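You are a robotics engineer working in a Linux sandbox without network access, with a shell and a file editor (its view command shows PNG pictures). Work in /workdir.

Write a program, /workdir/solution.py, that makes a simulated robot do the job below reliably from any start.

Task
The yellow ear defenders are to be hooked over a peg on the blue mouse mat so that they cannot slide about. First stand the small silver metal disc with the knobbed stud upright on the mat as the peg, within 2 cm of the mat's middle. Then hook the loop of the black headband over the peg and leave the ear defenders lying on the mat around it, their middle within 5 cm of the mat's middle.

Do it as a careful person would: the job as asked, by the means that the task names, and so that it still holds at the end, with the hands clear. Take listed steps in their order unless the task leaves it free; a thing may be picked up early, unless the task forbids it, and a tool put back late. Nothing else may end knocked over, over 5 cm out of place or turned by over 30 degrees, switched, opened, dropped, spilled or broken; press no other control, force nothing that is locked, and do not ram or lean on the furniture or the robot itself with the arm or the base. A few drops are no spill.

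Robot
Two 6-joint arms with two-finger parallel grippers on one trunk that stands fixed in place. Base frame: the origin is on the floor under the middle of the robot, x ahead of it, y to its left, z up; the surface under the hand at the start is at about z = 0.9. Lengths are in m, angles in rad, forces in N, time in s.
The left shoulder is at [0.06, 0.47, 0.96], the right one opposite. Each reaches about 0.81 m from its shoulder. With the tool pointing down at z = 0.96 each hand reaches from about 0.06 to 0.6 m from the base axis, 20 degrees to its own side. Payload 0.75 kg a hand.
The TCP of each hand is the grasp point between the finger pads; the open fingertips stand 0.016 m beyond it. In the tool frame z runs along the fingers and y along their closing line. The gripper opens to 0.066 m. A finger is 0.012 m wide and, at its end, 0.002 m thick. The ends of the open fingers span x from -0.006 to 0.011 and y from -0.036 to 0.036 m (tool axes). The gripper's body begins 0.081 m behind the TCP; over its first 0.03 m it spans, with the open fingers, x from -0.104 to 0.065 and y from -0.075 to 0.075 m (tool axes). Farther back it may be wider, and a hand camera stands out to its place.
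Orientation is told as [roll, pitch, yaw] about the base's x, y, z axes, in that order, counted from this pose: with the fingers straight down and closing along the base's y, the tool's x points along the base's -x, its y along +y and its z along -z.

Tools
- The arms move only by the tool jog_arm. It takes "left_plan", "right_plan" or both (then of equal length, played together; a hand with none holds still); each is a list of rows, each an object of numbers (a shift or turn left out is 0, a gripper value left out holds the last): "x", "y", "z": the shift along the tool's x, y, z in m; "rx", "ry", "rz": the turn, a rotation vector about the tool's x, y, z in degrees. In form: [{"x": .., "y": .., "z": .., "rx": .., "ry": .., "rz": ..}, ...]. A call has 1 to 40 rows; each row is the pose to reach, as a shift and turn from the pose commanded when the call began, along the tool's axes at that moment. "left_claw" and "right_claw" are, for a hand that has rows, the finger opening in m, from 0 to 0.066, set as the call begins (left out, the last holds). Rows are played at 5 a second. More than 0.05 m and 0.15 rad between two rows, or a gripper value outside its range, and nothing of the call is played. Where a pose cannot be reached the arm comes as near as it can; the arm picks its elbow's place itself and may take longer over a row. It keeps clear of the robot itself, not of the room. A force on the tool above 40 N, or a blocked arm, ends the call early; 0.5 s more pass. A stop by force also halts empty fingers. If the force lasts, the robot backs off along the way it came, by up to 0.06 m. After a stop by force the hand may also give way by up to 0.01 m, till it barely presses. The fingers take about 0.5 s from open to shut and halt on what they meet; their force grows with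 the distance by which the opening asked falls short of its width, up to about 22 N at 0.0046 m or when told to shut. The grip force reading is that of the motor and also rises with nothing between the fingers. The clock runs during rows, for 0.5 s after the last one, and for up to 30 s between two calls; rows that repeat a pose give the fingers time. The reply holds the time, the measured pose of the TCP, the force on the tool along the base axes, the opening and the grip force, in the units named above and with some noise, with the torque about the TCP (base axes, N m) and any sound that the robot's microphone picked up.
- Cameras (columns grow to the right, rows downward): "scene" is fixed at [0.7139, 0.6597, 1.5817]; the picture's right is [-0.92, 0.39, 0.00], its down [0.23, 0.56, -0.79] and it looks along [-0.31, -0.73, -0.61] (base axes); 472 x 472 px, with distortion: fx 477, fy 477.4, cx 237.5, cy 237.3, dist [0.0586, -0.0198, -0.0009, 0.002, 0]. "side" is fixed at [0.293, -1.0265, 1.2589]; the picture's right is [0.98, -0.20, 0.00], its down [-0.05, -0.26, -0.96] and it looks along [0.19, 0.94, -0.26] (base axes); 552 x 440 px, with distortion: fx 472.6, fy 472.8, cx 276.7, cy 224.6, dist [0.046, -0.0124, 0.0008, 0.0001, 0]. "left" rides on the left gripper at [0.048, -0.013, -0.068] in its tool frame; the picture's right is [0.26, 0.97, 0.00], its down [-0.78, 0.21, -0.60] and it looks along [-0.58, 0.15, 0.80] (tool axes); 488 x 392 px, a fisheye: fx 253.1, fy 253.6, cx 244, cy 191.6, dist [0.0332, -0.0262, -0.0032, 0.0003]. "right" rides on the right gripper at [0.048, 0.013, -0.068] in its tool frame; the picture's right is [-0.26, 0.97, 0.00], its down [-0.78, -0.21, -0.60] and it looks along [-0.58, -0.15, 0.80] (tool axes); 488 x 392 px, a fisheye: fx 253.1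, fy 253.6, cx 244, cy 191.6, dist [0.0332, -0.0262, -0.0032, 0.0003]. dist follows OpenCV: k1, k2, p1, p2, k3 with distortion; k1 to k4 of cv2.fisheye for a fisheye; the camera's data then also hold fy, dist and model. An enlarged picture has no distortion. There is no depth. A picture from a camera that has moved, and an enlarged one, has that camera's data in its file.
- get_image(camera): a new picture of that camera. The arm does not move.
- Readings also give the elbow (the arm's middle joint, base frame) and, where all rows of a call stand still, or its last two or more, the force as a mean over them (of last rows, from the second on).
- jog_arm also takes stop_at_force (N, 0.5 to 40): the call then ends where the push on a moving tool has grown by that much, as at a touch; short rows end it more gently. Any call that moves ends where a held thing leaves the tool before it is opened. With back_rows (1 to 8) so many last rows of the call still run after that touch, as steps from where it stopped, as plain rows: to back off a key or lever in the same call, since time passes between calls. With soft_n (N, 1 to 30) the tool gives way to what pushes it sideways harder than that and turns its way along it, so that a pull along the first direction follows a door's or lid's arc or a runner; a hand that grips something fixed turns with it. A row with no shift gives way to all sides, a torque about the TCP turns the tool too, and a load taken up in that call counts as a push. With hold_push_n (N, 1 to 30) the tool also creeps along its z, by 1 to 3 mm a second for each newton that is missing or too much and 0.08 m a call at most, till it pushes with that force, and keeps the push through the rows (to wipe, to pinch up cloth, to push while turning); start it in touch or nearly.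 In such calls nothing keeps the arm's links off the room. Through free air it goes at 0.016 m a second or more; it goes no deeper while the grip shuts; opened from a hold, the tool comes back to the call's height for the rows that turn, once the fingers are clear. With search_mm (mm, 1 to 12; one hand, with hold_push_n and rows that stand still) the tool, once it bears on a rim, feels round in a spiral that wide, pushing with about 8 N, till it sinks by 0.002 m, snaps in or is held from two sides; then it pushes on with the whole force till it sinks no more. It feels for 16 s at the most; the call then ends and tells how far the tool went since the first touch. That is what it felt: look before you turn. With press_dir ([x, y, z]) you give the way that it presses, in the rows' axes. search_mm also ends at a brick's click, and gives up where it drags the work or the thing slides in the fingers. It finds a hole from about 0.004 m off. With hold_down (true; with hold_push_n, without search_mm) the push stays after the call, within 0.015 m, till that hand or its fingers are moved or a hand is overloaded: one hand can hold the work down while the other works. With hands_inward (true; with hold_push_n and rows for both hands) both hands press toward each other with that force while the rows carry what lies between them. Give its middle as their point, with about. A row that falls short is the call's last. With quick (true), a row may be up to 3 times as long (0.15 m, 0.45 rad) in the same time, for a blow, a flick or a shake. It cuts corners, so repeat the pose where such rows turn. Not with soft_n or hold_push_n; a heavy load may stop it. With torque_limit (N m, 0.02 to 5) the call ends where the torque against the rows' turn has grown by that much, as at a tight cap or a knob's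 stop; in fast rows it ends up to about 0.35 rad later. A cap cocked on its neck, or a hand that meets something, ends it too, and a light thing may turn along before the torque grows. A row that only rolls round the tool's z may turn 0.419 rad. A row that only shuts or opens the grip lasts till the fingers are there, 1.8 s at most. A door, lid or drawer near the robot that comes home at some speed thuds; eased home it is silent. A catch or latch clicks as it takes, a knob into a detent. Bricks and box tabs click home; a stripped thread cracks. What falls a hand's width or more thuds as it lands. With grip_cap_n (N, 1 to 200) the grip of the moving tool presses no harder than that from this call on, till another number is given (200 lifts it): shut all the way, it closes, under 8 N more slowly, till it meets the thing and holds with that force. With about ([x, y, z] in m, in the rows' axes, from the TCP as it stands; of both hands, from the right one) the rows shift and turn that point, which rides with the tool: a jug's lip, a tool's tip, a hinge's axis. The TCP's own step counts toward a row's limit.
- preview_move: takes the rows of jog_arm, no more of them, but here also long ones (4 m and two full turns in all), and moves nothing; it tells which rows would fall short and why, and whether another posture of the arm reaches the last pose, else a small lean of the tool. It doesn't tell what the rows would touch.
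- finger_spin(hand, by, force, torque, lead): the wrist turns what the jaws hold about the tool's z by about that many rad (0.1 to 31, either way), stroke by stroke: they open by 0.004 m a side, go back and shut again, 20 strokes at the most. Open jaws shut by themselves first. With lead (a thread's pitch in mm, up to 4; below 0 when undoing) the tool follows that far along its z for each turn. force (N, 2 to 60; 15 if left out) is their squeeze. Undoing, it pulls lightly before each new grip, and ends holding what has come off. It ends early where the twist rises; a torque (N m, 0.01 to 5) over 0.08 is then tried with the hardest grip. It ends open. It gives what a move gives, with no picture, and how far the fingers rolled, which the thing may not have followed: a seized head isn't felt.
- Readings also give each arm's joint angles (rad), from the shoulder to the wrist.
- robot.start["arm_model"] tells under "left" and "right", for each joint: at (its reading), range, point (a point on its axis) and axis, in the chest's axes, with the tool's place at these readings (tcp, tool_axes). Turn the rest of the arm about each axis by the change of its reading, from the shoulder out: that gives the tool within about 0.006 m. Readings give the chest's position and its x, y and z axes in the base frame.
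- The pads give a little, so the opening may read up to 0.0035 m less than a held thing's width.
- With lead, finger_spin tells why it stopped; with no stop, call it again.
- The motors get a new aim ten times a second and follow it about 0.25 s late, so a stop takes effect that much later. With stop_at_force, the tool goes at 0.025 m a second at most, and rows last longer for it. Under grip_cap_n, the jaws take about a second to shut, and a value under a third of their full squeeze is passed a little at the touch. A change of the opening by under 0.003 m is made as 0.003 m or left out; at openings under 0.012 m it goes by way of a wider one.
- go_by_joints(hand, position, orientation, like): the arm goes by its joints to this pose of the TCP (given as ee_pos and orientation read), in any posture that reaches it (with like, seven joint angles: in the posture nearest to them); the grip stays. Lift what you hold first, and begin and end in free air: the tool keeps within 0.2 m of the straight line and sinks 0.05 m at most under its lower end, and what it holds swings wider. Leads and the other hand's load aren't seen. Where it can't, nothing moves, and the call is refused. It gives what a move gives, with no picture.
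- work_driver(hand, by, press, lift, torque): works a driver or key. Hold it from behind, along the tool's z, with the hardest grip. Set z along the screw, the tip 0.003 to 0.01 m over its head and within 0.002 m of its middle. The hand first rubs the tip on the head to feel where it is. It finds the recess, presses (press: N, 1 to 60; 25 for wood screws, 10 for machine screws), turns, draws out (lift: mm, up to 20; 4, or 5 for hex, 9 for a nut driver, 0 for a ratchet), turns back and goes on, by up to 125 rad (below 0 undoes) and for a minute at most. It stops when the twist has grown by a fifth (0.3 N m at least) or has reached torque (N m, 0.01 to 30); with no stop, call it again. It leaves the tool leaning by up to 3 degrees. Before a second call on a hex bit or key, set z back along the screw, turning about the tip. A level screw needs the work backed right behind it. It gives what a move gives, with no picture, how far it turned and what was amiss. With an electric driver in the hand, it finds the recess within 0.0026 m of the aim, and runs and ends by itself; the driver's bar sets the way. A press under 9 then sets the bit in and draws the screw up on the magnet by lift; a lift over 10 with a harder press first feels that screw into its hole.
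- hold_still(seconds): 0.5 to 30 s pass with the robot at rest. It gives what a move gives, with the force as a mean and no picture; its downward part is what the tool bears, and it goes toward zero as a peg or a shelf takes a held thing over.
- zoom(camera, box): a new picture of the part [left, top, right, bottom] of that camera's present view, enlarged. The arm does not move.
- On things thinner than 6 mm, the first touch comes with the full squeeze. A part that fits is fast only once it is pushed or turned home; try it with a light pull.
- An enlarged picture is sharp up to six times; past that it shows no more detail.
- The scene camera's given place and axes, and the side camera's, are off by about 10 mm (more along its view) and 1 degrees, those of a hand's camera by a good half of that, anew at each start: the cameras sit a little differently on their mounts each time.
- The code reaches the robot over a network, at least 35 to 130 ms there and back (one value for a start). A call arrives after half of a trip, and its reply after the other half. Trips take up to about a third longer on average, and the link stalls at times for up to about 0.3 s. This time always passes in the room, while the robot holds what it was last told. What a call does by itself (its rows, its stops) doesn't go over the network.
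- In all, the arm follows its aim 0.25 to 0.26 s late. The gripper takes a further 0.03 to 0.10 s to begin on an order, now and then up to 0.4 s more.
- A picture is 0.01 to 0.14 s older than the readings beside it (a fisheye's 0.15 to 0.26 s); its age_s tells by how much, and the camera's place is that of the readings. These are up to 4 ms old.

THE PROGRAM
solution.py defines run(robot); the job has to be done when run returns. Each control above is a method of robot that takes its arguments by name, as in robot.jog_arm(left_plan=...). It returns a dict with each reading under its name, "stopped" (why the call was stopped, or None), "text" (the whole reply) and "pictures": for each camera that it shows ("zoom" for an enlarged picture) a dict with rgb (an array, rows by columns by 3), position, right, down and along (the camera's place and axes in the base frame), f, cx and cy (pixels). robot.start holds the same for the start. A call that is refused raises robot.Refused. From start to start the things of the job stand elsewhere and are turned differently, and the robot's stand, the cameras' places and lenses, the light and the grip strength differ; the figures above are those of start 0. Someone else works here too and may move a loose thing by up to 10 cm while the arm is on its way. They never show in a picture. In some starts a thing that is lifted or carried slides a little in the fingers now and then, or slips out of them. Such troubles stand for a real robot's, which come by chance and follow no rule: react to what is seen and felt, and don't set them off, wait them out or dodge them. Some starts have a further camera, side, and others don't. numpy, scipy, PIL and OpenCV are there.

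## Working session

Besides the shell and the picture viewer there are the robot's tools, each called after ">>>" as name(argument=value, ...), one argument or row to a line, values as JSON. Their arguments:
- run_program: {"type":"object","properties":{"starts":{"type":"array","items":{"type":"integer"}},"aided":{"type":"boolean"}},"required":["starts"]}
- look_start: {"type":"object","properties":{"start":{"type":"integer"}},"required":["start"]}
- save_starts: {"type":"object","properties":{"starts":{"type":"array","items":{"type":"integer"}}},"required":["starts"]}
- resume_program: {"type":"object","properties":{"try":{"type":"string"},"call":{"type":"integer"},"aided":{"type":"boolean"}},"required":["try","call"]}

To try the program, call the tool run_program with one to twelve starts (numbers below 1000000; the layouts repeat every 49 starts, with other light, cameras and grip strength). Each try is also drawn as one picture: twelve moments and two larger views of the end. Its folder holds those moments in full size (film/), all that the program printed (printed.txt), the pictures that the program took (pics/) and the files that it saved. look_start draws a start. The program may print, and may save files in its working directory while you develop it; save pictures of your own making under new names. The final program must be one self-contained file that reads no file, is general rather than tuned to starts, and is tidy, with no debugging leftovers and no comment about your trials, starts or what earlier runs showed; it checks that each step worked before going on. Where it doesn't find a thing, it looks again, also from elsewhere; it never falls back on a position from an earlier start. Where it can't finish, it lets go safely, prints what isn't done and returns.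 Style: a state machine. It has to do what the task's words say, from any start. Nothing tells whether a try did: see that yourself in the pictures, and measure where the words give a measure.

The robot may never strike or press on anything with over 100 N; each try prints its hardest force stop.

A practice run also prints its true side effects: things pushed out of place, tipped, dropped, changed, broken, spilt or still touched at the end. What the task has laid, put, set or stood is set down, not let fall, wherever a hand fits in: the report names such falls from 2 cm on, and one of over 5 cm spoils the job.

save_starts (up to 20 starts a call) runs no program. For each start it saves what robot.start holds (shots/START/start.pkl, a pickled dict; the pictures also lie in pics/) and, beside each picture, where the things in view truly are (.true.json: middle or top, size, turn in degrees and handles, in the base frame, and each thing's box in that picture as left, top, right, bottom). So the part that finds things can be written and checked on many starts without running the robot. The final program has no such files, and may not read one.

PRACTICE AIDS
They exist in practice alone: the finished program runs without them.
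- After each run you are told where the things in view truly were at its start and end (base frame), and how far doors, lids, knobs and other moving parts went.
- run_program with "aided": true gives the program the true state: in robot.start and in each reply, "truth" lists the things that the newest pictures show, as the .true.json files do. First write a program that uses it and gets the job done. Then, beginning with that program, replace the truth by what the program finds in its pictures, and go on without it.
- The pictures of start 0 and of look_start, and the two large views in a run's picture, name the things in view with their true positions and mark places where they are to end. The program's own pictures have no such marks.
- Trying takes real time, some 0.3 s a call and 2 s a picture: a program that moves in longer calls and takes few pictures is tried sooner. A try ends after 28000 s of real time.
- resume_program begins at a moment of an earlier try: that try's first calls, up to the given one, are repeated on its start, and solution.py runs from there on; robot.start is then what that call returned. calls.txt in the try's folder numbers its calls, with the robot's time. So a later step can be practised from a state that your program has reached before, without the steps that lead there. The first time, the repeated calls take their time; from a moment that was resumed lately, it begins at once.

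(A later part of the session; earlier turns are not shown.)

View /workdir/pics/t.png

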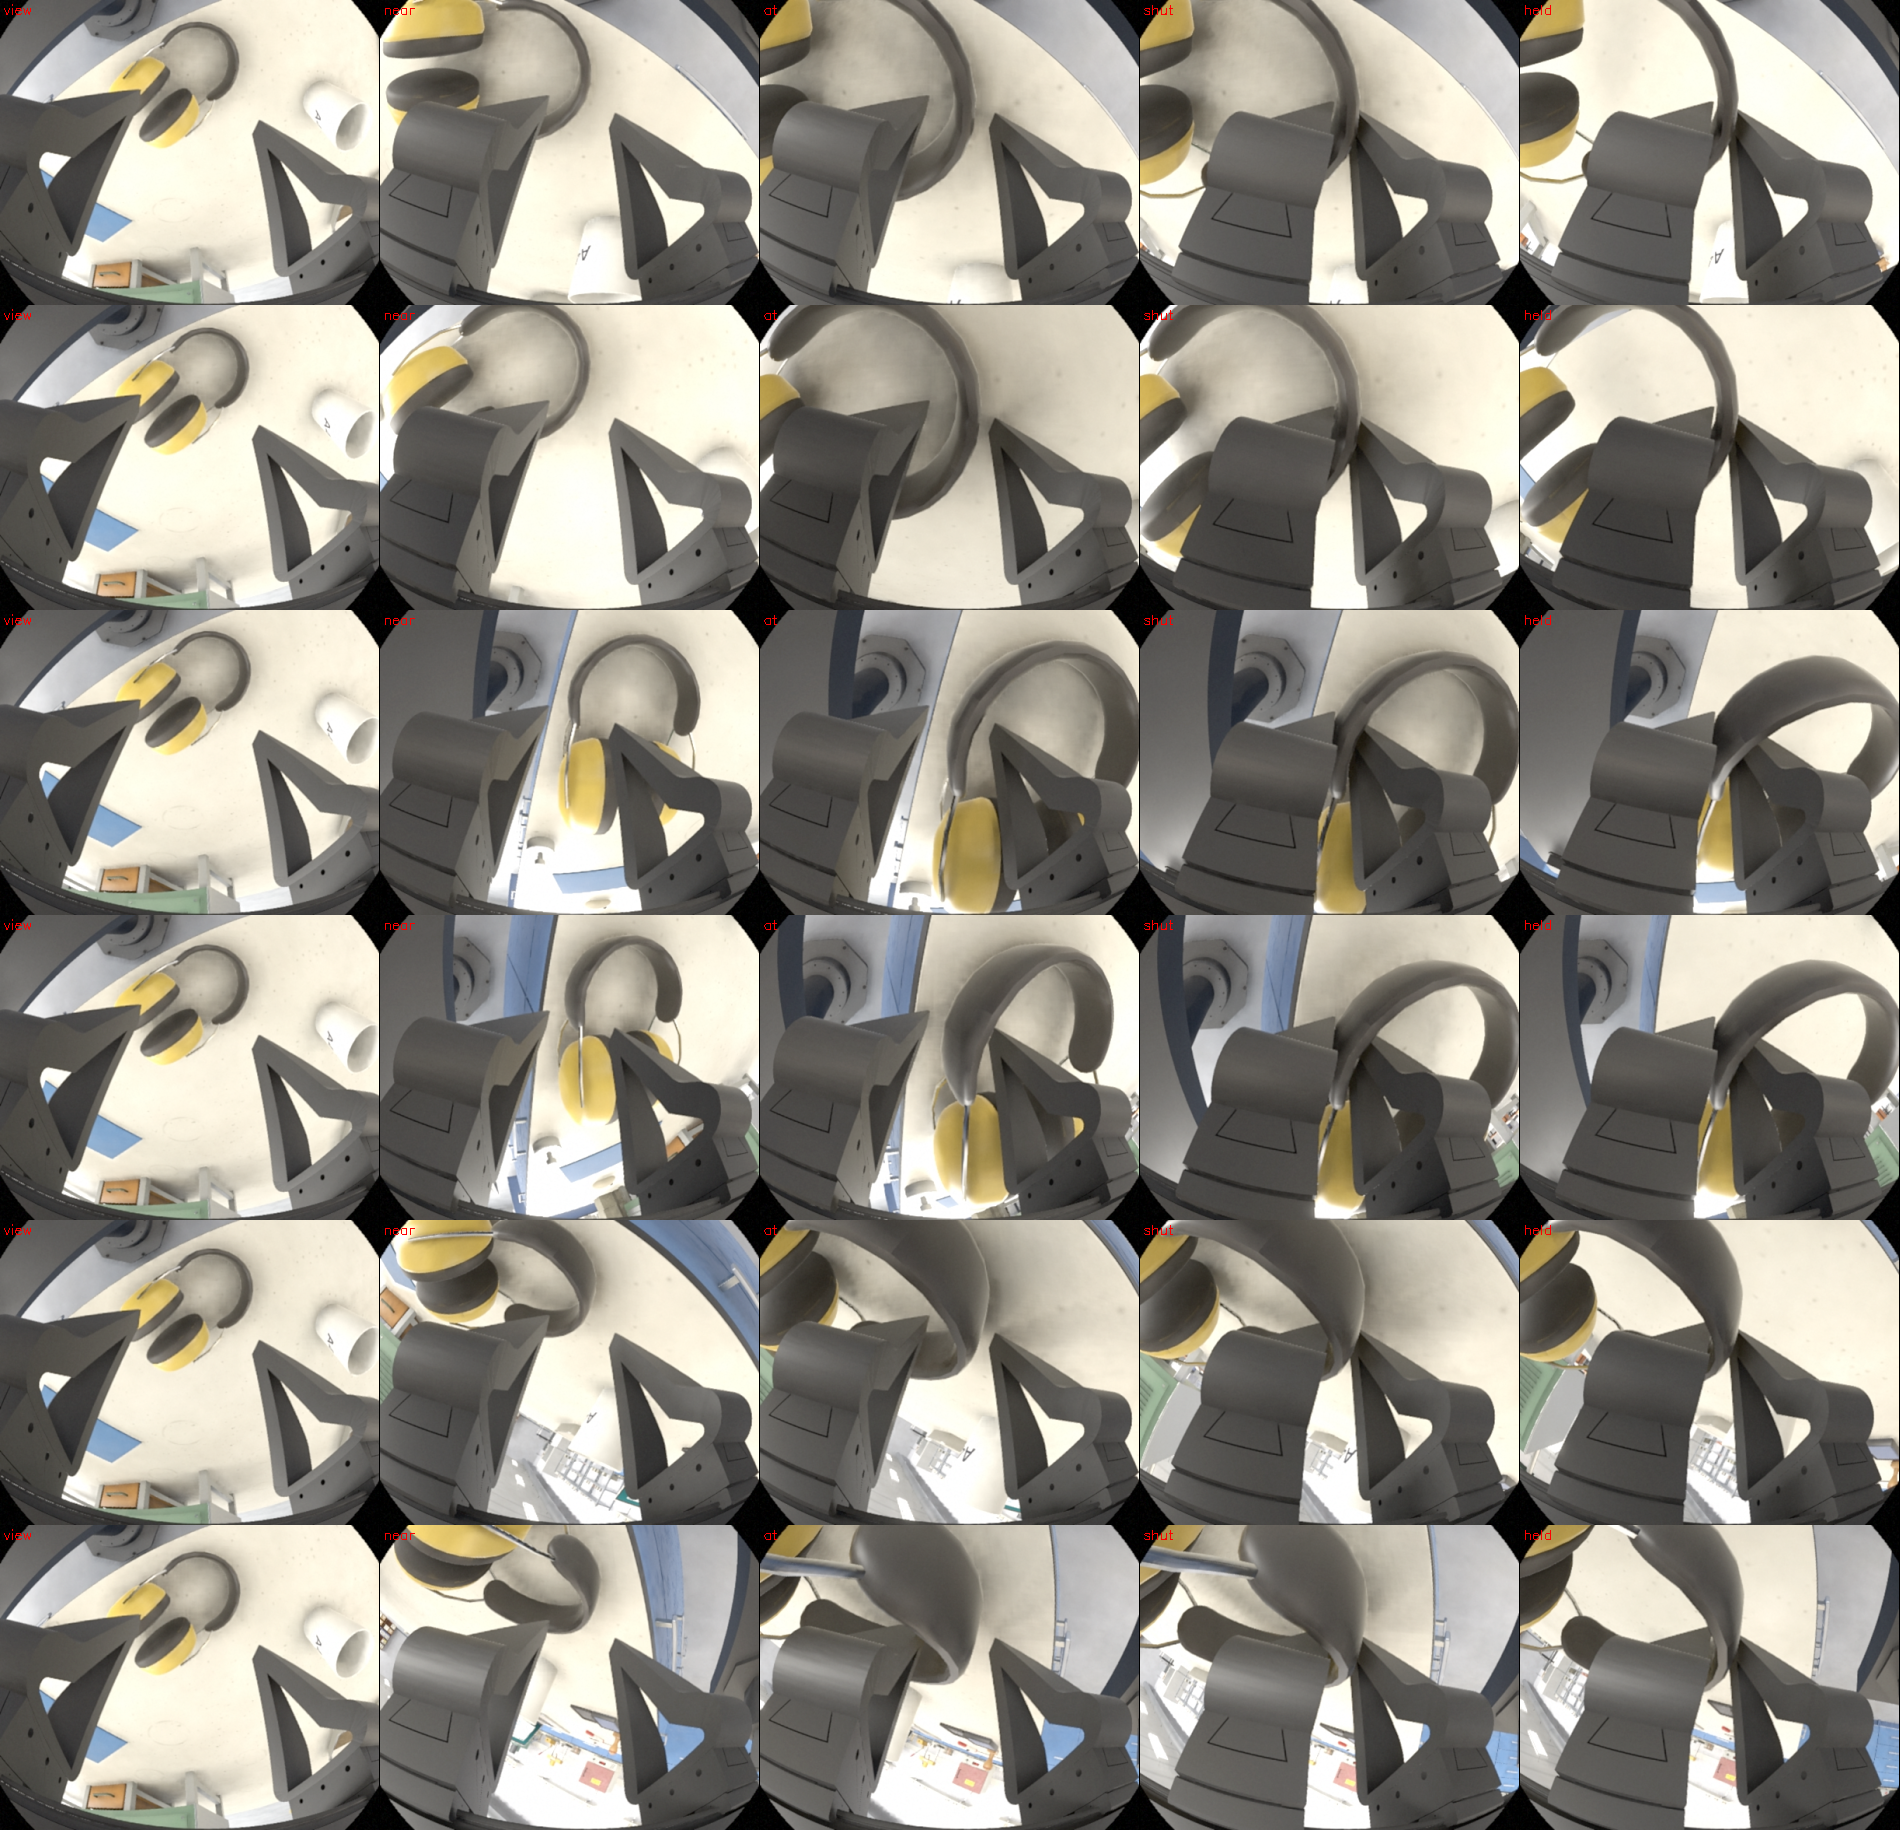

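```bash
cd /workdir; ls; ls src dev runs; wc -l src/*.py; cat src/10_geometry.py src/20_models.py
```

```text
__pycache__
dev
mont.py
pics
runs
shots
solution.py
src
start0
summ.py
summ2.py
dev:
a5.py
build.sh
cal1.pkl
cal1.py
common.py
e1.py
e2.py
e3.py
e4.py
e5.py
e6.py
e7.py
ear.pkl
earfit.py
fing.pkl
fing.py
fing2.py
kin0.py
lib0.py
rec.py
t_fixed.py
t_plan.py
tile.py

runs:
003_start3
004_start4
005_start14
005_start3
005_start30
006_start20
006_start23
006_start27
006_start6
006_start9
007_start10
007_start15
008_start0
008_start1
008_start11
008_start12
008_start13
008_start14
008_start16
008_start17
008_start2
008_start5
008_start7
008_start8
009_start4
009_start7

src:
10_geometry.py
20_models.py
30_vision.py
40_search.py
45_room.py
50_arms.py
60_plans.py
70_scene.py
   87 src/10_geometry.py
   84 src/20_models.py
  172 src/30_vision.py
  151 src/40_search.py
   58 src/45_room.py
  214 src/50_arms.py
  150 src/60_plans.py
   94 src/70_scene.py
 1010 total
"""Stand the metal peg on the mouse mat, then hook the ear defenders' headband over it.

Things are found by fitting simple solid models to the pictures: coarsely with the fixed
cameras, finely with the camera of the hand that is about to act. A planner picks grips
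that the arms can reach and, where no single arm reaches both ends of a carry, a place on
the bench at which the other arm takes over. A state machine runs and checks the steps.
"""
import copy
from collections import namedtuple

import cv2
import numpy as np
from scipy.ndimage import map_coordinates
from scipy.spatial.transform import Rotation

BENCH = 0.9
DEG = np.pi / 180


# ---------------------------------------------------------------- poses (4 x 4 matrices)

def wrap(angle):
    return (angle + np.pi) % (2 * np.pi) - np.pi


def shift(x=0.0, y=0.0, z=0.0):
    x, y, z = np.broadcast_arrays(x, y, z)
    pose = np.tile(np.eye(4), x.shape + (1, 1))
    pose[..., :3, 3] = np.stack([x, y, z], -1)
    return pose


def turn(axis, angle):
    i, j = {"x": (1, 2), "y": (2, 0), "z": (0, 1)}[axis]
    pose = np.tile(np.eye(4), np.shape(angle) + (1, 1))
    pose[..., i, i] = pose[..., j, j] = np.cos(angle)
    pose[..., j, i] = np.sin(angle)
    pose[..., i, j] = -np.sin(angle)
    return pose


def make_pose(rotation, position):
    pose = np.eye(4)
    pose[:3, :3] = rotation.as_matrix()
    pose[:3, 3] = position
    return pose


def nudge(rotvec, offset=(0.0, 0.0, 0.0)):
    return make_pose(Rotation.from_rotvec(rotvec), offset)


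def inverse(pose):
    return np.linalg.inv(pose)


def apply(pose, points):
    """Points (n x 3) carried by one pose or by an array of poses."""
    return points @ np.swapaxes(pose[..., :3, :3], -1, -2) + pose[..., None, :3, 3]


def rotvec_of(pose):
    return Rotation.from_matrix(pose[:3, :3]).as_rotvec()


def lying(x, y, yaw, z=BENCH):
    return shift(x, y, z) @ turn("z", yaw)


def yaw_of(pose):
    return np.arctan2(pose[..., 1, 0], pose[..., 0, 0])


def spot(pose):
    return pose[..., :2, 3]


def gap(a, b):
    """Level distance between two poses."""
    return np.linalg.norm(spot(a) - spot(b), axis=-1)


def circle(radius, z, count=32):
    angles = np.linspace(0, 2 * np.pi, count, endpoint=False)
    return np.c_[radius * np.cos(angles), radius * np.sin(angles), np.full(count, z)]


# ---------------------------------------------------------------- shapes (lists of convex pieces)

YELLOW, BLUE, BLACK, SHADE, PLAIN = range(5)
Piece = namedtuple("Piece", "points colour part anchor flat")

MAT_HALF = np.array([0.15, 0.10])
MAT_THICKNESS = 0.004
PEG_RADIUS, PEG_HEIGHT, DISC_HEIGHT = 0.025, 0.044, 0.02
BEAKER_RADIUS, BEAKER_HEIGHT = 0.045, 0.11
BAND_RADIUS, BAND_END = 0.0545, 112 * DEG
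# The ear defenders' frame lies on the bench under their middle, with y toward the band's crown.
# They rest on the cups and on the band's edge, so the band's own frame is pitched.
BAND_FRAME = shift(0, 0, 0.0327) @ turn("x", -10.2 * DEG) @ shift(0, 0.0372, 0)


def solid(points, colour, part, anchor=None, flat=False):
    points = np.asarray(points, float)
    return Piece(points, colour, part, points.mean(0) if anchor is None else np.asarray(anchor), flat)


def box(xs, ys, zs):
    return np.array([[x, y, z] for x in xs for y in ys for z in zs])


def mat_shape():
    corners = MAT_HALF * [[1, 1], [-1, 1], [-1, -1], [1, -1]]
    border = np.vstack([np.linspace(corners[k - 1], corners[k], 30, endpoint=False) for k in range(4)])
    return [solid(np.c_[border, np.full(len(border), z)], BLUE, "mat", flat=True) for z in (0, MAT_THICKNESS)]


def peg_shape():
    def drum(part, order, *rings):
        return solid(np.vstack([circle(*ring) for ring in rings]), PLAIN, part, (0, 0, 0.005 * order))

    return [drum("disc", 0, (PEG_RADIUS, 0.0005), (PEG_RADIUS, DISC_HEIGHT - 0.001)),
            drum("face", 1, (PEG_RADIUS - 0.0008, DISC_HEIGHT)),
            drum("neck", 2, (0.005, DISC_HEIGHT), (0.005, 0.034)),
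            drum("knob", 3, (0.009, 0.0345), (0.009, PEG_HEIGHT - 0.001)),
            drum("top", 4, (0.0083, PEG_HEIGHT))]


def ears_shape():
    pieces = []
    oval = circle(1.0, 0.0, 28)[:, :2] * [0.05, 0.0406]
    cups = BAND_FRAME @ shift(0, -0.0838, 0)
    cushion = [(0.0127, 0.82), (0.0176, 1.0), (0.0277, 1.0)]
    shell = [(0.0277, 1.0), (0.0364, 0.984), (0.0517, 0.863), (0.0612, 0.467)]
    for side in (-1, 1):
        for rings, colour, part, anchor in ((cushion, BLACK, "black", 0.02), (shell, YELLOW, f"shell{side}", 0.0354)):
            points = np.vstack([np.c_[np.full(len(oval), side * x), oval * size] for x, size in rings])
            pieces.append(solid(apply(cups, points), colour, part, apply(cups, np.array([[side * anchor, 0, 0]]))[0]))
    section = np.array([(side * depth, height) for side in (-1, 1)
                        for depth, height in ((0.0018, -0.0164), (0.0035, -0.008), (0.0035, 0.008), (0.0018, 0.0164))])
    slices = []
    for angle in np.linspace(-BAND_END, BAND_END, 17):
        taper = 0.45 if np.isclose(abs(angle), BAND_END) else 1.0
        radius = BAND_RADIUS + section[:, 0]
        slices.append(np.c_[0.985 * radius * np.sin(angle), 1.005 * radius * np.cos(angle), taper * section[:, 1]])
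    for pair in zip(slices, slices[1:]):
        pieces.append(solid(apply(BAND_FRAME, np.vstack(pair)), BLACK, "black"))
    return pieces


def finger_shape(opening):
    tip = np.vstack([box((-0.0023, 0.0073), (0, 0.002), (0.0183,)),
                     [[0.019, 0, -0.03], [0.018, 0.026, -0.033], [-0.021, 0, -0.035], [-0.01, 0.03, -0.035]]])
    knuckle = np.vstack([box((-0.021, 0.024), (0, 0.033), (-0.035,)), box((-0.033, 0.026), (0, 0.035), (-0.066,))])
    return [solid((points + [0, opening / 2, 0]) * [1, side, 1], BLACK, "hand")
            for side in (-1, 1) for points in (tip, knuckle)]


MAT, PEG, EARS = mat_shape(), peg_shape(), ears_shape()
BEAKER = [solid(circle(BEAKER_RADIUS - 0.002, BEAKER_HEIGHT), SHADE, "mouth")]
# In the tool frame: the gripper's body, and the brackets that stand out from it.
HAND_BOXES = [((-0.035, 0.035), (-0.075, 0.075), (-0.115, -0.068)),
              ((-0.04, 0.04), (-0.04, 0.04), (-0.22, -0.115)),
              ((0.035, 0.065), (-0.028, 0.028), (-0.095, -0.06)),
              ((-0.104, -0.035), (-0.028, 0.028), (-0.14, -0.088))]
# The fingertips' outline as the hand's camera sees it: x, distance from the pad, z.
TIP_LINES = np.array([[[0.0142, 0.0187, -0.018], [0.0073, 0.002, 0.0183]],
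                      [[0.0073, 0.0, 0.0183], [-0.0023, 0.0, 0.0183]],
                      [[-0.0023, 0.0, 0.0183], [-0.0153, 0.0036, -0.018]]])
```

```bash
cd /workdir; cat src/30_vision.py src/40_search.py
```

```text
# ---------------------------------------------------------------- pictures

def ramp(value, low, high):
    return np.clip((value - low) / (high - low), 0.0, 1.0)


def sample(image, uv):
    return map_coordinates(image, [uv[..., 1], uv[..., 0]], order=1, mode="nearest")


def look_up(image, uv, outside=0):
    column, row = np.moveaxis(np.rint(uv).astype(int), -1, 0)
    height, width = image.shape
    inside = (column >= 0) & (column < width) & (row >= 0) & (row < height)
    return np.where(inside, image[row.clip(0, height - 1), column.clip(0, width - 1)], outside)


class View:
    """A picture with its camera, a map per colour and a mask of what the robot hides."""

    def __init__(self, picture, white=None):
        axes = np.array([picture[name] for name in ("right", "down", "along")]).T
        self.pose = make_pose(Rotation.from_matrix(axes), picture["position"])
        self.focal = np.array([picture["f"], picture.get("fy", picture["f"])])
        self.centre = np.array([picture["cx"], picture["cy"]])
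        self.dist = np.asarray(picture.get("dist", np.zeros(5)), float)
        self.fisheye = picture.get("model") == "fisheye"
        rgb = cv2.GaussianBlur(np.asarray(picture["rgb"], np.float32), (0, 0), 0.7)
        self.size = rgb.shape[:2]
        self.white = self.bench_colour(rgb) if white is None else white
        red, green, blue = np.moveaxis(rgb / self.white, -1, 0)
        peak = np.maximum(np.maximum(red, green), blue)
        self.maps = {
            YELLOW: ramp((np.minimum(red, green) - blue) / (peak + 0.08), 0.12, 0.36) * ramp(peak, 0.15, 0.3),
            BLUE: ramp((blue - red) / (blue + 0.08), 0.18, 0.48) * ramp(blue, 0.15, 0.3),
            BLACK: 1 - ramp(peak, 0.25, 0.6),
            PLAIN: np.log(0.6 * red + 0.4 * green + 0.15),
        }
        self.maps[SHADE] = -2.5 * self.maps[PLAIN]
        self.maps[BLACK] *= 1 - np.maximum(self.maps[YELLOW], self.maps[BLUE])
        self.hidden = np.zeros(self.size, np.uint8)
        if self.fisheye:
            rows, columns = np.indices(self.size)
            self.hidden[np.hypot(columns - self.centre[0], rows - self.centre[1]) > 0.99 * self.focal[0]] = 1

    @staticmethod
    def bench_colour(rgb):
        pixels = rgb[::3, ::3].reshape(-1, 3)
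        pale = pixels[pixels.min(1) > 0.62 * pixels.max(1)]
        level = pale.sum(1)
        return np.median(pale[level >= 0.72 * np.percentile(level, 95)], 0) + 1.0

    def pixels(self, points, pose=None):
        """Picture places of points given in the base frame, or in the frame of pose."""
        local = inverse(self.pose) if pose is None else inverse(self.pose) @ pose
        x, y, z = np.moveaxis(points @ local[:3, :3].T + local[:3, 3], -1, 0)
        k = self.dist
        if self.fisheye:
            radius = np.hypot(x, y) + 1e-12
            angle = np.arctan2(radius, z)
            s = np.minimum(angle, 1.25) ** 2
            scale = angle * (1 + s * (k[0] + s * (k[1] + s * (k[2] + s * k[3])))) / radius
            u, v = x * scale, y * scale
        else:
            x, y = x / np.maximum(z, 0.03), y / np.maximum(z, 0.03)
            s = np.minimum(x * x + y * y, 1.0)
            scale = 1 + s * (k[0] + s * (k[1] + s * k[4]))
            u = x * scale + 2 * k[2] * x * y + k[3] * (s + 2 * x * x)
            v = y * scale + 2 * k[3] * x * y + k[2] * (s + 2 * y * y)
        return np.stack([u, v], -1) * self.focal + self.centre

    def shows(self, uv):
        return look_up(self.hidden, uv, outside=1) == 0

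    def scale_at(self, point):
        """Pixels per metre at a point."""
        return self.focal[0] / np.linalg.norm(point - self.pose[:3, 3])

    def hide(self, shape, pose, margin=3):
        mask = (draw(self, shape, pose)[0] > 0).astype(np.uint8)
        self.hidden |= cv2.dilate(mask, np.ones((2 * margin + 1, 2 * margin + 1), np.uint8))


# ---------------------------------------------------------------- fitting models to pictures

Edges = namedtuple("Edges", "points normals colours")
Fit = namedtuple("Fit", "values covariance score count")


def draw(view, shape, pose):
    """Paints the pieces far to near; gives their numbers per pixel and their rims in that order."""
    eye = (inverse(pose) @ view.pose)[:3, 3]
    numbers = np.zeros(view.size, np.uint8)
    rims = []
    for piece in sorted(shape, key=lambda piece: -np.linalg.norm(piece.anchor - eye)):
        uv = view.pixels(piece.points, pose).clip(-2e4, 2e4)
        rim = slice(None) if piece.flat else cv2.convexHull(uv.astype(np.float32), returnPoints=False)[:, 0]
        rims.append((piece, piece.points[rim], uv[rim]))
        cv2.fillPoly(numbers, [np.rint(uv[rim] * 16).astype(np.int32)], len(rims), shift=4)
    return numbers, rims


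def outline(view, shape, pose, spacing=2.5, masked=True):
    """Points along the edges that a shape should show in a picture."""
    numbers, rims = draw(view, shape, pose)
    parts = np.array([""] + [piece.part for piece, _, _ in rims])
    found = []
    for number, (piece, points, uv) in enumerate(rims, 1):
        steps = np.roll(uv, -1, 0) - uv
        lengths = np.linalg.norm(steps, axis=1) + 1e-9
        ends = np.cumsum(lengths)
        along = np.arange(spacing / 2, ends[-1], max(spacing, ends[-1] / 600))
        k = np.searchsorted(ends, along)
        share = (1 - (ends[k] - along) / lengths[k])[:, None]
        winding = np.sign(np.sum(uv[:, 0] * steps[:, 1] - uv[:, 1] * steps[:, 0]))
        normals = winding * steps[k, ::-1] * [1, -1] / lengths[k, None]
        at = uv[k] + share * steps[k]
        beyond = look_up(numbers, at + 1.8 * normals)
        seen = (look_up(numbers, at - normals) == number) & (beyond < number) & (parts[beyond] != piece.part)
        if masked:
            seen &= view.shows(at + 2 * normals) & view.shows(at - 2 * normals)
        places = points[k] + share * (np.roll(points, -1, 0) - points)[k]
        found.append((places[seen], normals[seen], np.full(seen.sum(), piece.colour)))
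    return Edges(*(np.concatenate(column) for column in zip(*found)))


def find_edges(view, uv, edges, reach):
    """For each edge point, how far along its normal the picture has such an edge, and how clearly."""
    steps = np.arange(-reach - 1, reach + 1.1, 0.5)
    line = uv[:, None] + steps[:, None] * edges.normals[:, None]
    fall = np.zeros((len(uv), len(steps) - 4))
    for colour in np.unique(edges.colours):
        chosen = edges.colours == colour
        profile = sample(view.maps[colour], line[chosen])
        drop = profile[:, :-4] - profile[:, 4:]
        fall[chosen] = np.abs(drop) / 0.07 if colour == PLAIN else drop / 0.25
    steps = steps[2:-2]
    fall *= view.shows(line[:, 2:-2])
    peak = (fall[:, 1:-1] >= fall[:, :-2]) & (fall[:, 1:-1] > fall[:, 2:])
    merit = np.tanh(fall[:, 1:-1] / 2) * (1 - 0.6 * (steps[1:-1] / reach) ** 2) * peak
    best, rows = merit.argmax(1) + 1, np.arange(len(uv))
    before, here, after = (fall[rows, best + k] for k in (-1, 0, 1))
    fraction = np.clip(0.5 * (before - after) / np.minimum(before - 2 * here + after, -1e-6), -0.5, 0.5)
    return steps[best] + 0.5 * fraction, ramp(here, 0.3, 1.0) * (merit.max(1) > 0)


def align(view, edges_at, place, start, mean, covariance, reaches):
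    """Finds the values for which the edges, posed by place(values), lie on the picture's edges.

    mean and covariance tell what is known beforehand; the score is the share of edges met.
    """
    values, prior = np.array(start, float), np.linalg.inv(covariance)
    for reach in reaches:
        edges = edges_at(place(values))
        if len(edges.points) < 12:
            return Fit(values, covariance, 0.0, 0)
        uv = view.pixels(edges.points, place(values))
        offsets, clarity = find_edges(view, uv, edges, reach)
        slopes = np.stack([((view.pixels(edges.points, place(values + step)) - uv) * edges.normals).sum(1)
                           for step in 1e-5 * np.eye(len(values))], 1) / 1e-5
        change = np.zeros(len(values))
        for tolerance in reach * np.array([0.8, 0.5, 0.3, 0.2]):
            misses = offsets - slopes @ change
            weights = clarity / (1 + (misses / max(tolerance, 0.6)) ** 2) ** 2 / max(1.5, 0.6 * reach) ** 2
            normal = slopes.T @ (weights[:, None] * slopes) + prior
            change = np.linalg.solve(normal, slopes.T @ (weights * offsets) + prior @ (mean - values))
        values = values + change
    limit = max(1.3, 0.0012 * view.scale_at(apply(place(values), edges.points).mean(0)))
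    met = clarity * (np.abs(offsets - slopes @ change) < limit)
    return Fit(values, np.linalg.inv(normal), float(met.mean()), len(met))


# ---------------------------------------------------------------- finding things without a first guess

WORK_AREA = ((0.18, 0.86), (-0.55, 0.7))


def bench_grid(step, area=WORK_AREA):
    (x0, x1), (y0, y1) = area
    xs, ys = np.meshgrid(np.arange(x0, x1, step), np.arange(y0, y1, step), indexing="ij")
    return np.stack([xs, ys, np.full(xs.shape, BENCH)], -1)


def colour_patches(view, colour, height, least, step=0.005):
    """The patches of a colour on a level plane, largest first, each as its points."""
    grid = bench_grid(step) + [0, 0, height]
    uv = view.pixels(grid)
    mask = ((look_up(view.maps[colour], uv) > 0.6) & view.shows(uv)).astype(np.uint8)
    mask = cv2.morphologyEx(mask, cv2.MORPH_OPEN, np.ones((2, 2), np.uint8))
    count, labels = cv2.connectedComponents(cv2.dilate(mask, np.ones((13, 13), np.uint8)) if colour == YELLOW else mask)
    patches = [grid[(labels == k) & (mask > 0)][:, :2] for k in range(1, count)]
    return sorted((p for p in patches if len(p) * step ** 2 > least), key=len, reverse=True)


def guess_mat(view):
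    """Poses at which a blue patch of about the mat's size lies."""
    guesses = []
    for patch in colour_patches(view, BLUE, MAT_THICKNESS, 0.015)[:4]:
        middle, sides, angle = cv2.minAreaRect(patch.astype(np.float32))
        for quarter in (0, 1):
            slack = MAT_HALF - np.roll(sides, quarter) / 2
            if slack.min() < -0.025:
                continue
            ways = [(0,) if s < 0.012 else (-s, s) for s in slack]
            base = lying(*middle, (angle + 90 * quarter) * DEG)
            guesses += [base @ shift(dx, dy) for dx in ways[0] for dy in ways[1]]
    return guesses


def paint(view, shape, pose):
    """Which colour each pixel should have; -1 beside the shape."""
    numbers, rims = draw(view, shape, pose)
    return np.array([-1] + [piece.colour for piece, _, _ in rims], np.int8)[numbers]


def guess_ears(view):
    """The poses at which the ear defenders best explain a yellow patch and the black next to it."""
    guesses = []
    for patch in colour_patches(view, YELLOW, 0.05, 0.001)[:2]:
        middle = np.r_[patch.mean(0), BENCH + 0.05]
        around = view.pixels(np.vstack([middle + circle(0.2, z) for z in (-0.05, 0.04)]))
        low = np.clip(around.min(0), 0, np.array(view.size[::-1]) - 2).astype(int)
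        window = np.s_[low[1]:max(int(around[:, 1].max()), low[1] + 2), low[0]:max(int(around[:, 0].max()), low[0] + 2)]
        shown = view.hidden[window] == 0
        merits = {YELLOW: (2.0 * view.maps[YELLOW][window] - 0.8) * shown,
                  BLACK: (view.maps[BLACK][window] - 0.6) * shown}
        span = max(2, int(0.045 * view.scale_at(middle)))
        level = view.pixels(middle + [[0.01, 0, 0], [0, 0.01, 0]]) - view.pixels(middle)
        for yaw in np.arange(0, 360, 15) * DEG:
            pose = lying(*middle[:2], yaw) @ shift(0, 0.045)
            colours = paint(view, EARS, pose)[window]
            total = sum(cv2.matchTemplate(np.pad(merit.astype(np.float32), span), (colours == colour).astype(np.float32),
                                          cv2.TM_CCORR) for colour, merit in merits.items())
            _, merit, _, corner = cv2.minMaxLoc(total)
            move = 0.01 * np.linalg.solve(level.T, np.array(corner, float) - span)
            guesses.append((merit, shift(*move) @ pose))
    return [pose for _, pose in sorted(guesses, key=lambda guess: -guess[0])[:4]]


def guess_round(view, shape, area, floor, count):
    """The places in an area where the edges of an upright round shape are best met."""
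    step = max(0.003, 1.6 / view.scale_at(np.r_[np.mean(area, axis=1), BENCH]))
    grid = bench_grid(step, area)
    grid[..., 2] = floor(grid)
    blur = cv2.GaussianBlur(view.maps[PLAIN], (0, 0), 0.8)
    slope = [cv2.Sobel(blur, cv2.CV_32F, *order) / 8 for order in ((1, 0), (0, 1))]
    merits = np.zeros(grid.shape[:2], np.float32)
    eye = view.pose[:3, 3]
    block = max(4, int(0.12 * (eye[2] - BENCH) / step))
    for i in range(0, grid.shape[0], block):
        for j in range(0, grid.shape[1], block):
            places = grid[i:i + block, j:j + block]
            middle = places.mean((0, 1))
            if not view.shows(view.pixels(places + [0, 0, 0.02])).any():
                continue
            edges = outline(view, shape, shift(*middle), max(2.0, 0.008 * view.scale_at(middle)), masked=False)
            if len(edges.points) < 12:
                continue
            uv = view.pixels(places[..., None, :] + edges.points)
            du, dv = (look_up(part, uv) for part in slope)
            across = du * edges.normals[:, 0] + dv * edges.normals[:, 1]
            across = np.where(edges.colours == PLAIN, np.abs(across), across)
            along = np.abs(du * edges.normals[:, 1] - dv * edges.normals[:, 0])
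            seen = view.shows(uv)
            met = np.clip((across - 1.5 * along) / (np.abs(across) + along + 0.012), -0.3, 1.0) * seen
            merits[i:i + block, j:j + block] = met.sum(-1) / np.maximum(seen.sum(-1), 0.6 * len(edges.points))
    peaks = (merits == cv2.dilate(merits, np.ones((9, 9), np.uint8))) & (merits > 0.12)
    order = np.argsort(-merits[peaks])[:count]
    return [shift(*place) for place in grid[peaks][order]]


def find_mount(view, tool, opening):
    """The hand camera's true pose in the tool frame, from where it sees the two fingertips."""
    shares = np.linspace(0.12, 0.88, 12)[:, None, None]
    lines = (TIP_LINES[:, 0] + shares * (TIP_LINES[:, 1] - TIP_LINES[:, 0]) + [0, opening / 2, 0]).reshape(-1, 3)
    onward = np.tile(TIP_LINES[:, 1] - TIP_LINES[:, 0], (len(shares), 1)) * 0.01
    sides = np.repeat([-1, 1], len(lines))[:, None]
    mirror = np.c_[np.ones(len(sides)), sides, np.ones(len(sides))]
    points, onward = np.tile(lines, (2, 1)) * mirror, np.tile(onward, (2, 1)) * mirror
    heading = view.pixels(points + onward, tool) - view.pixels(points, tool)
    normals = sides * heading[:, ::-1] * [-1, 1] / np.linalg.norm(heading, axis=1, keepdims=True)
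    edges = Edges(points, normals, np.full(len(points), SHADE))
    told = inverse(tool) @ view.pose

    def place(values):
        return view.pose @ nudge(values[:3], values[3:]) @ inverse(told)

    aside = np.arange(-0.016, 0.0161, 0.001)
    moves = np.stack(np.meshgrid(aside, aside, np.arange(-0.027, 0.03, 0.003)), -1).reshape(-1, 3)
    uv = view.pixels(points[::2] + (moves @ told[:3, :3].T)[:, None], tool)
    light = view.maps[PLAIN]
    contrast = np.clip(look_up(light, uv + 3 * normals[::2]) - look_up(light, uv - 3 * normals[::2]), -0.3, 1.0)
    spread = np.diag([0.007] * 3 + [0.005, 0.005, 0.009]) ** 2
    fit = align(view, lambda pose: edges, place, np.r_[0, 0, 0, moves[contrast.mean(1).argmax()]],
                np.zeros(6), spread, (5, 4, 3, 3))
    return told @ inverse(nudge(fit.values[:3], fit.values[3:])), fit.score


def fit_lying(view, shape, guess, pivot, doubt, reaches):
    """Fits a thing that lies level, together with the camera's errors in aim (about pivot) and height.

    doubt is the covariance of x, y, yaw, the three errors in aim and the one in height.
    Gives the thing's pose, the correction of the camera's pose and the fit.
    """
    def thing(values):
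        return shift(*values[:2]) @ guess @ turn("z", values[2])

    def correction(values):
        return nudge(values[3:6], pivot + [0, 0, values[6]]) @ shift(*-pivot)

    fit = align(view, lambda pose: outline(view, shape, pose), lambda values: inverse(correction(values)) @ thing(values),
                np.zeros(7), np.zeros(7), doubt, reaches)
    return thing(fit.values), correction(fit.values), fit




def mouth_depth(view, pose):
    """How much darker the inside of a beaker's mouth is than what lies around it."""
    inner, outer = (view.pixels(circle(share * BEAKER_RADIUS, BEAKER_HEIGHT), pose) for share in (0.6, 1.25))
    seen = view.shows(inner) & view.shows(outer)
    steps = look_up(view.maps[PLAIN], outer) - look_up(view.maps[PLAIN], inner)
    return np.percentile(steps[seen], 25) if seen.sum() > 8 else 0.0
```

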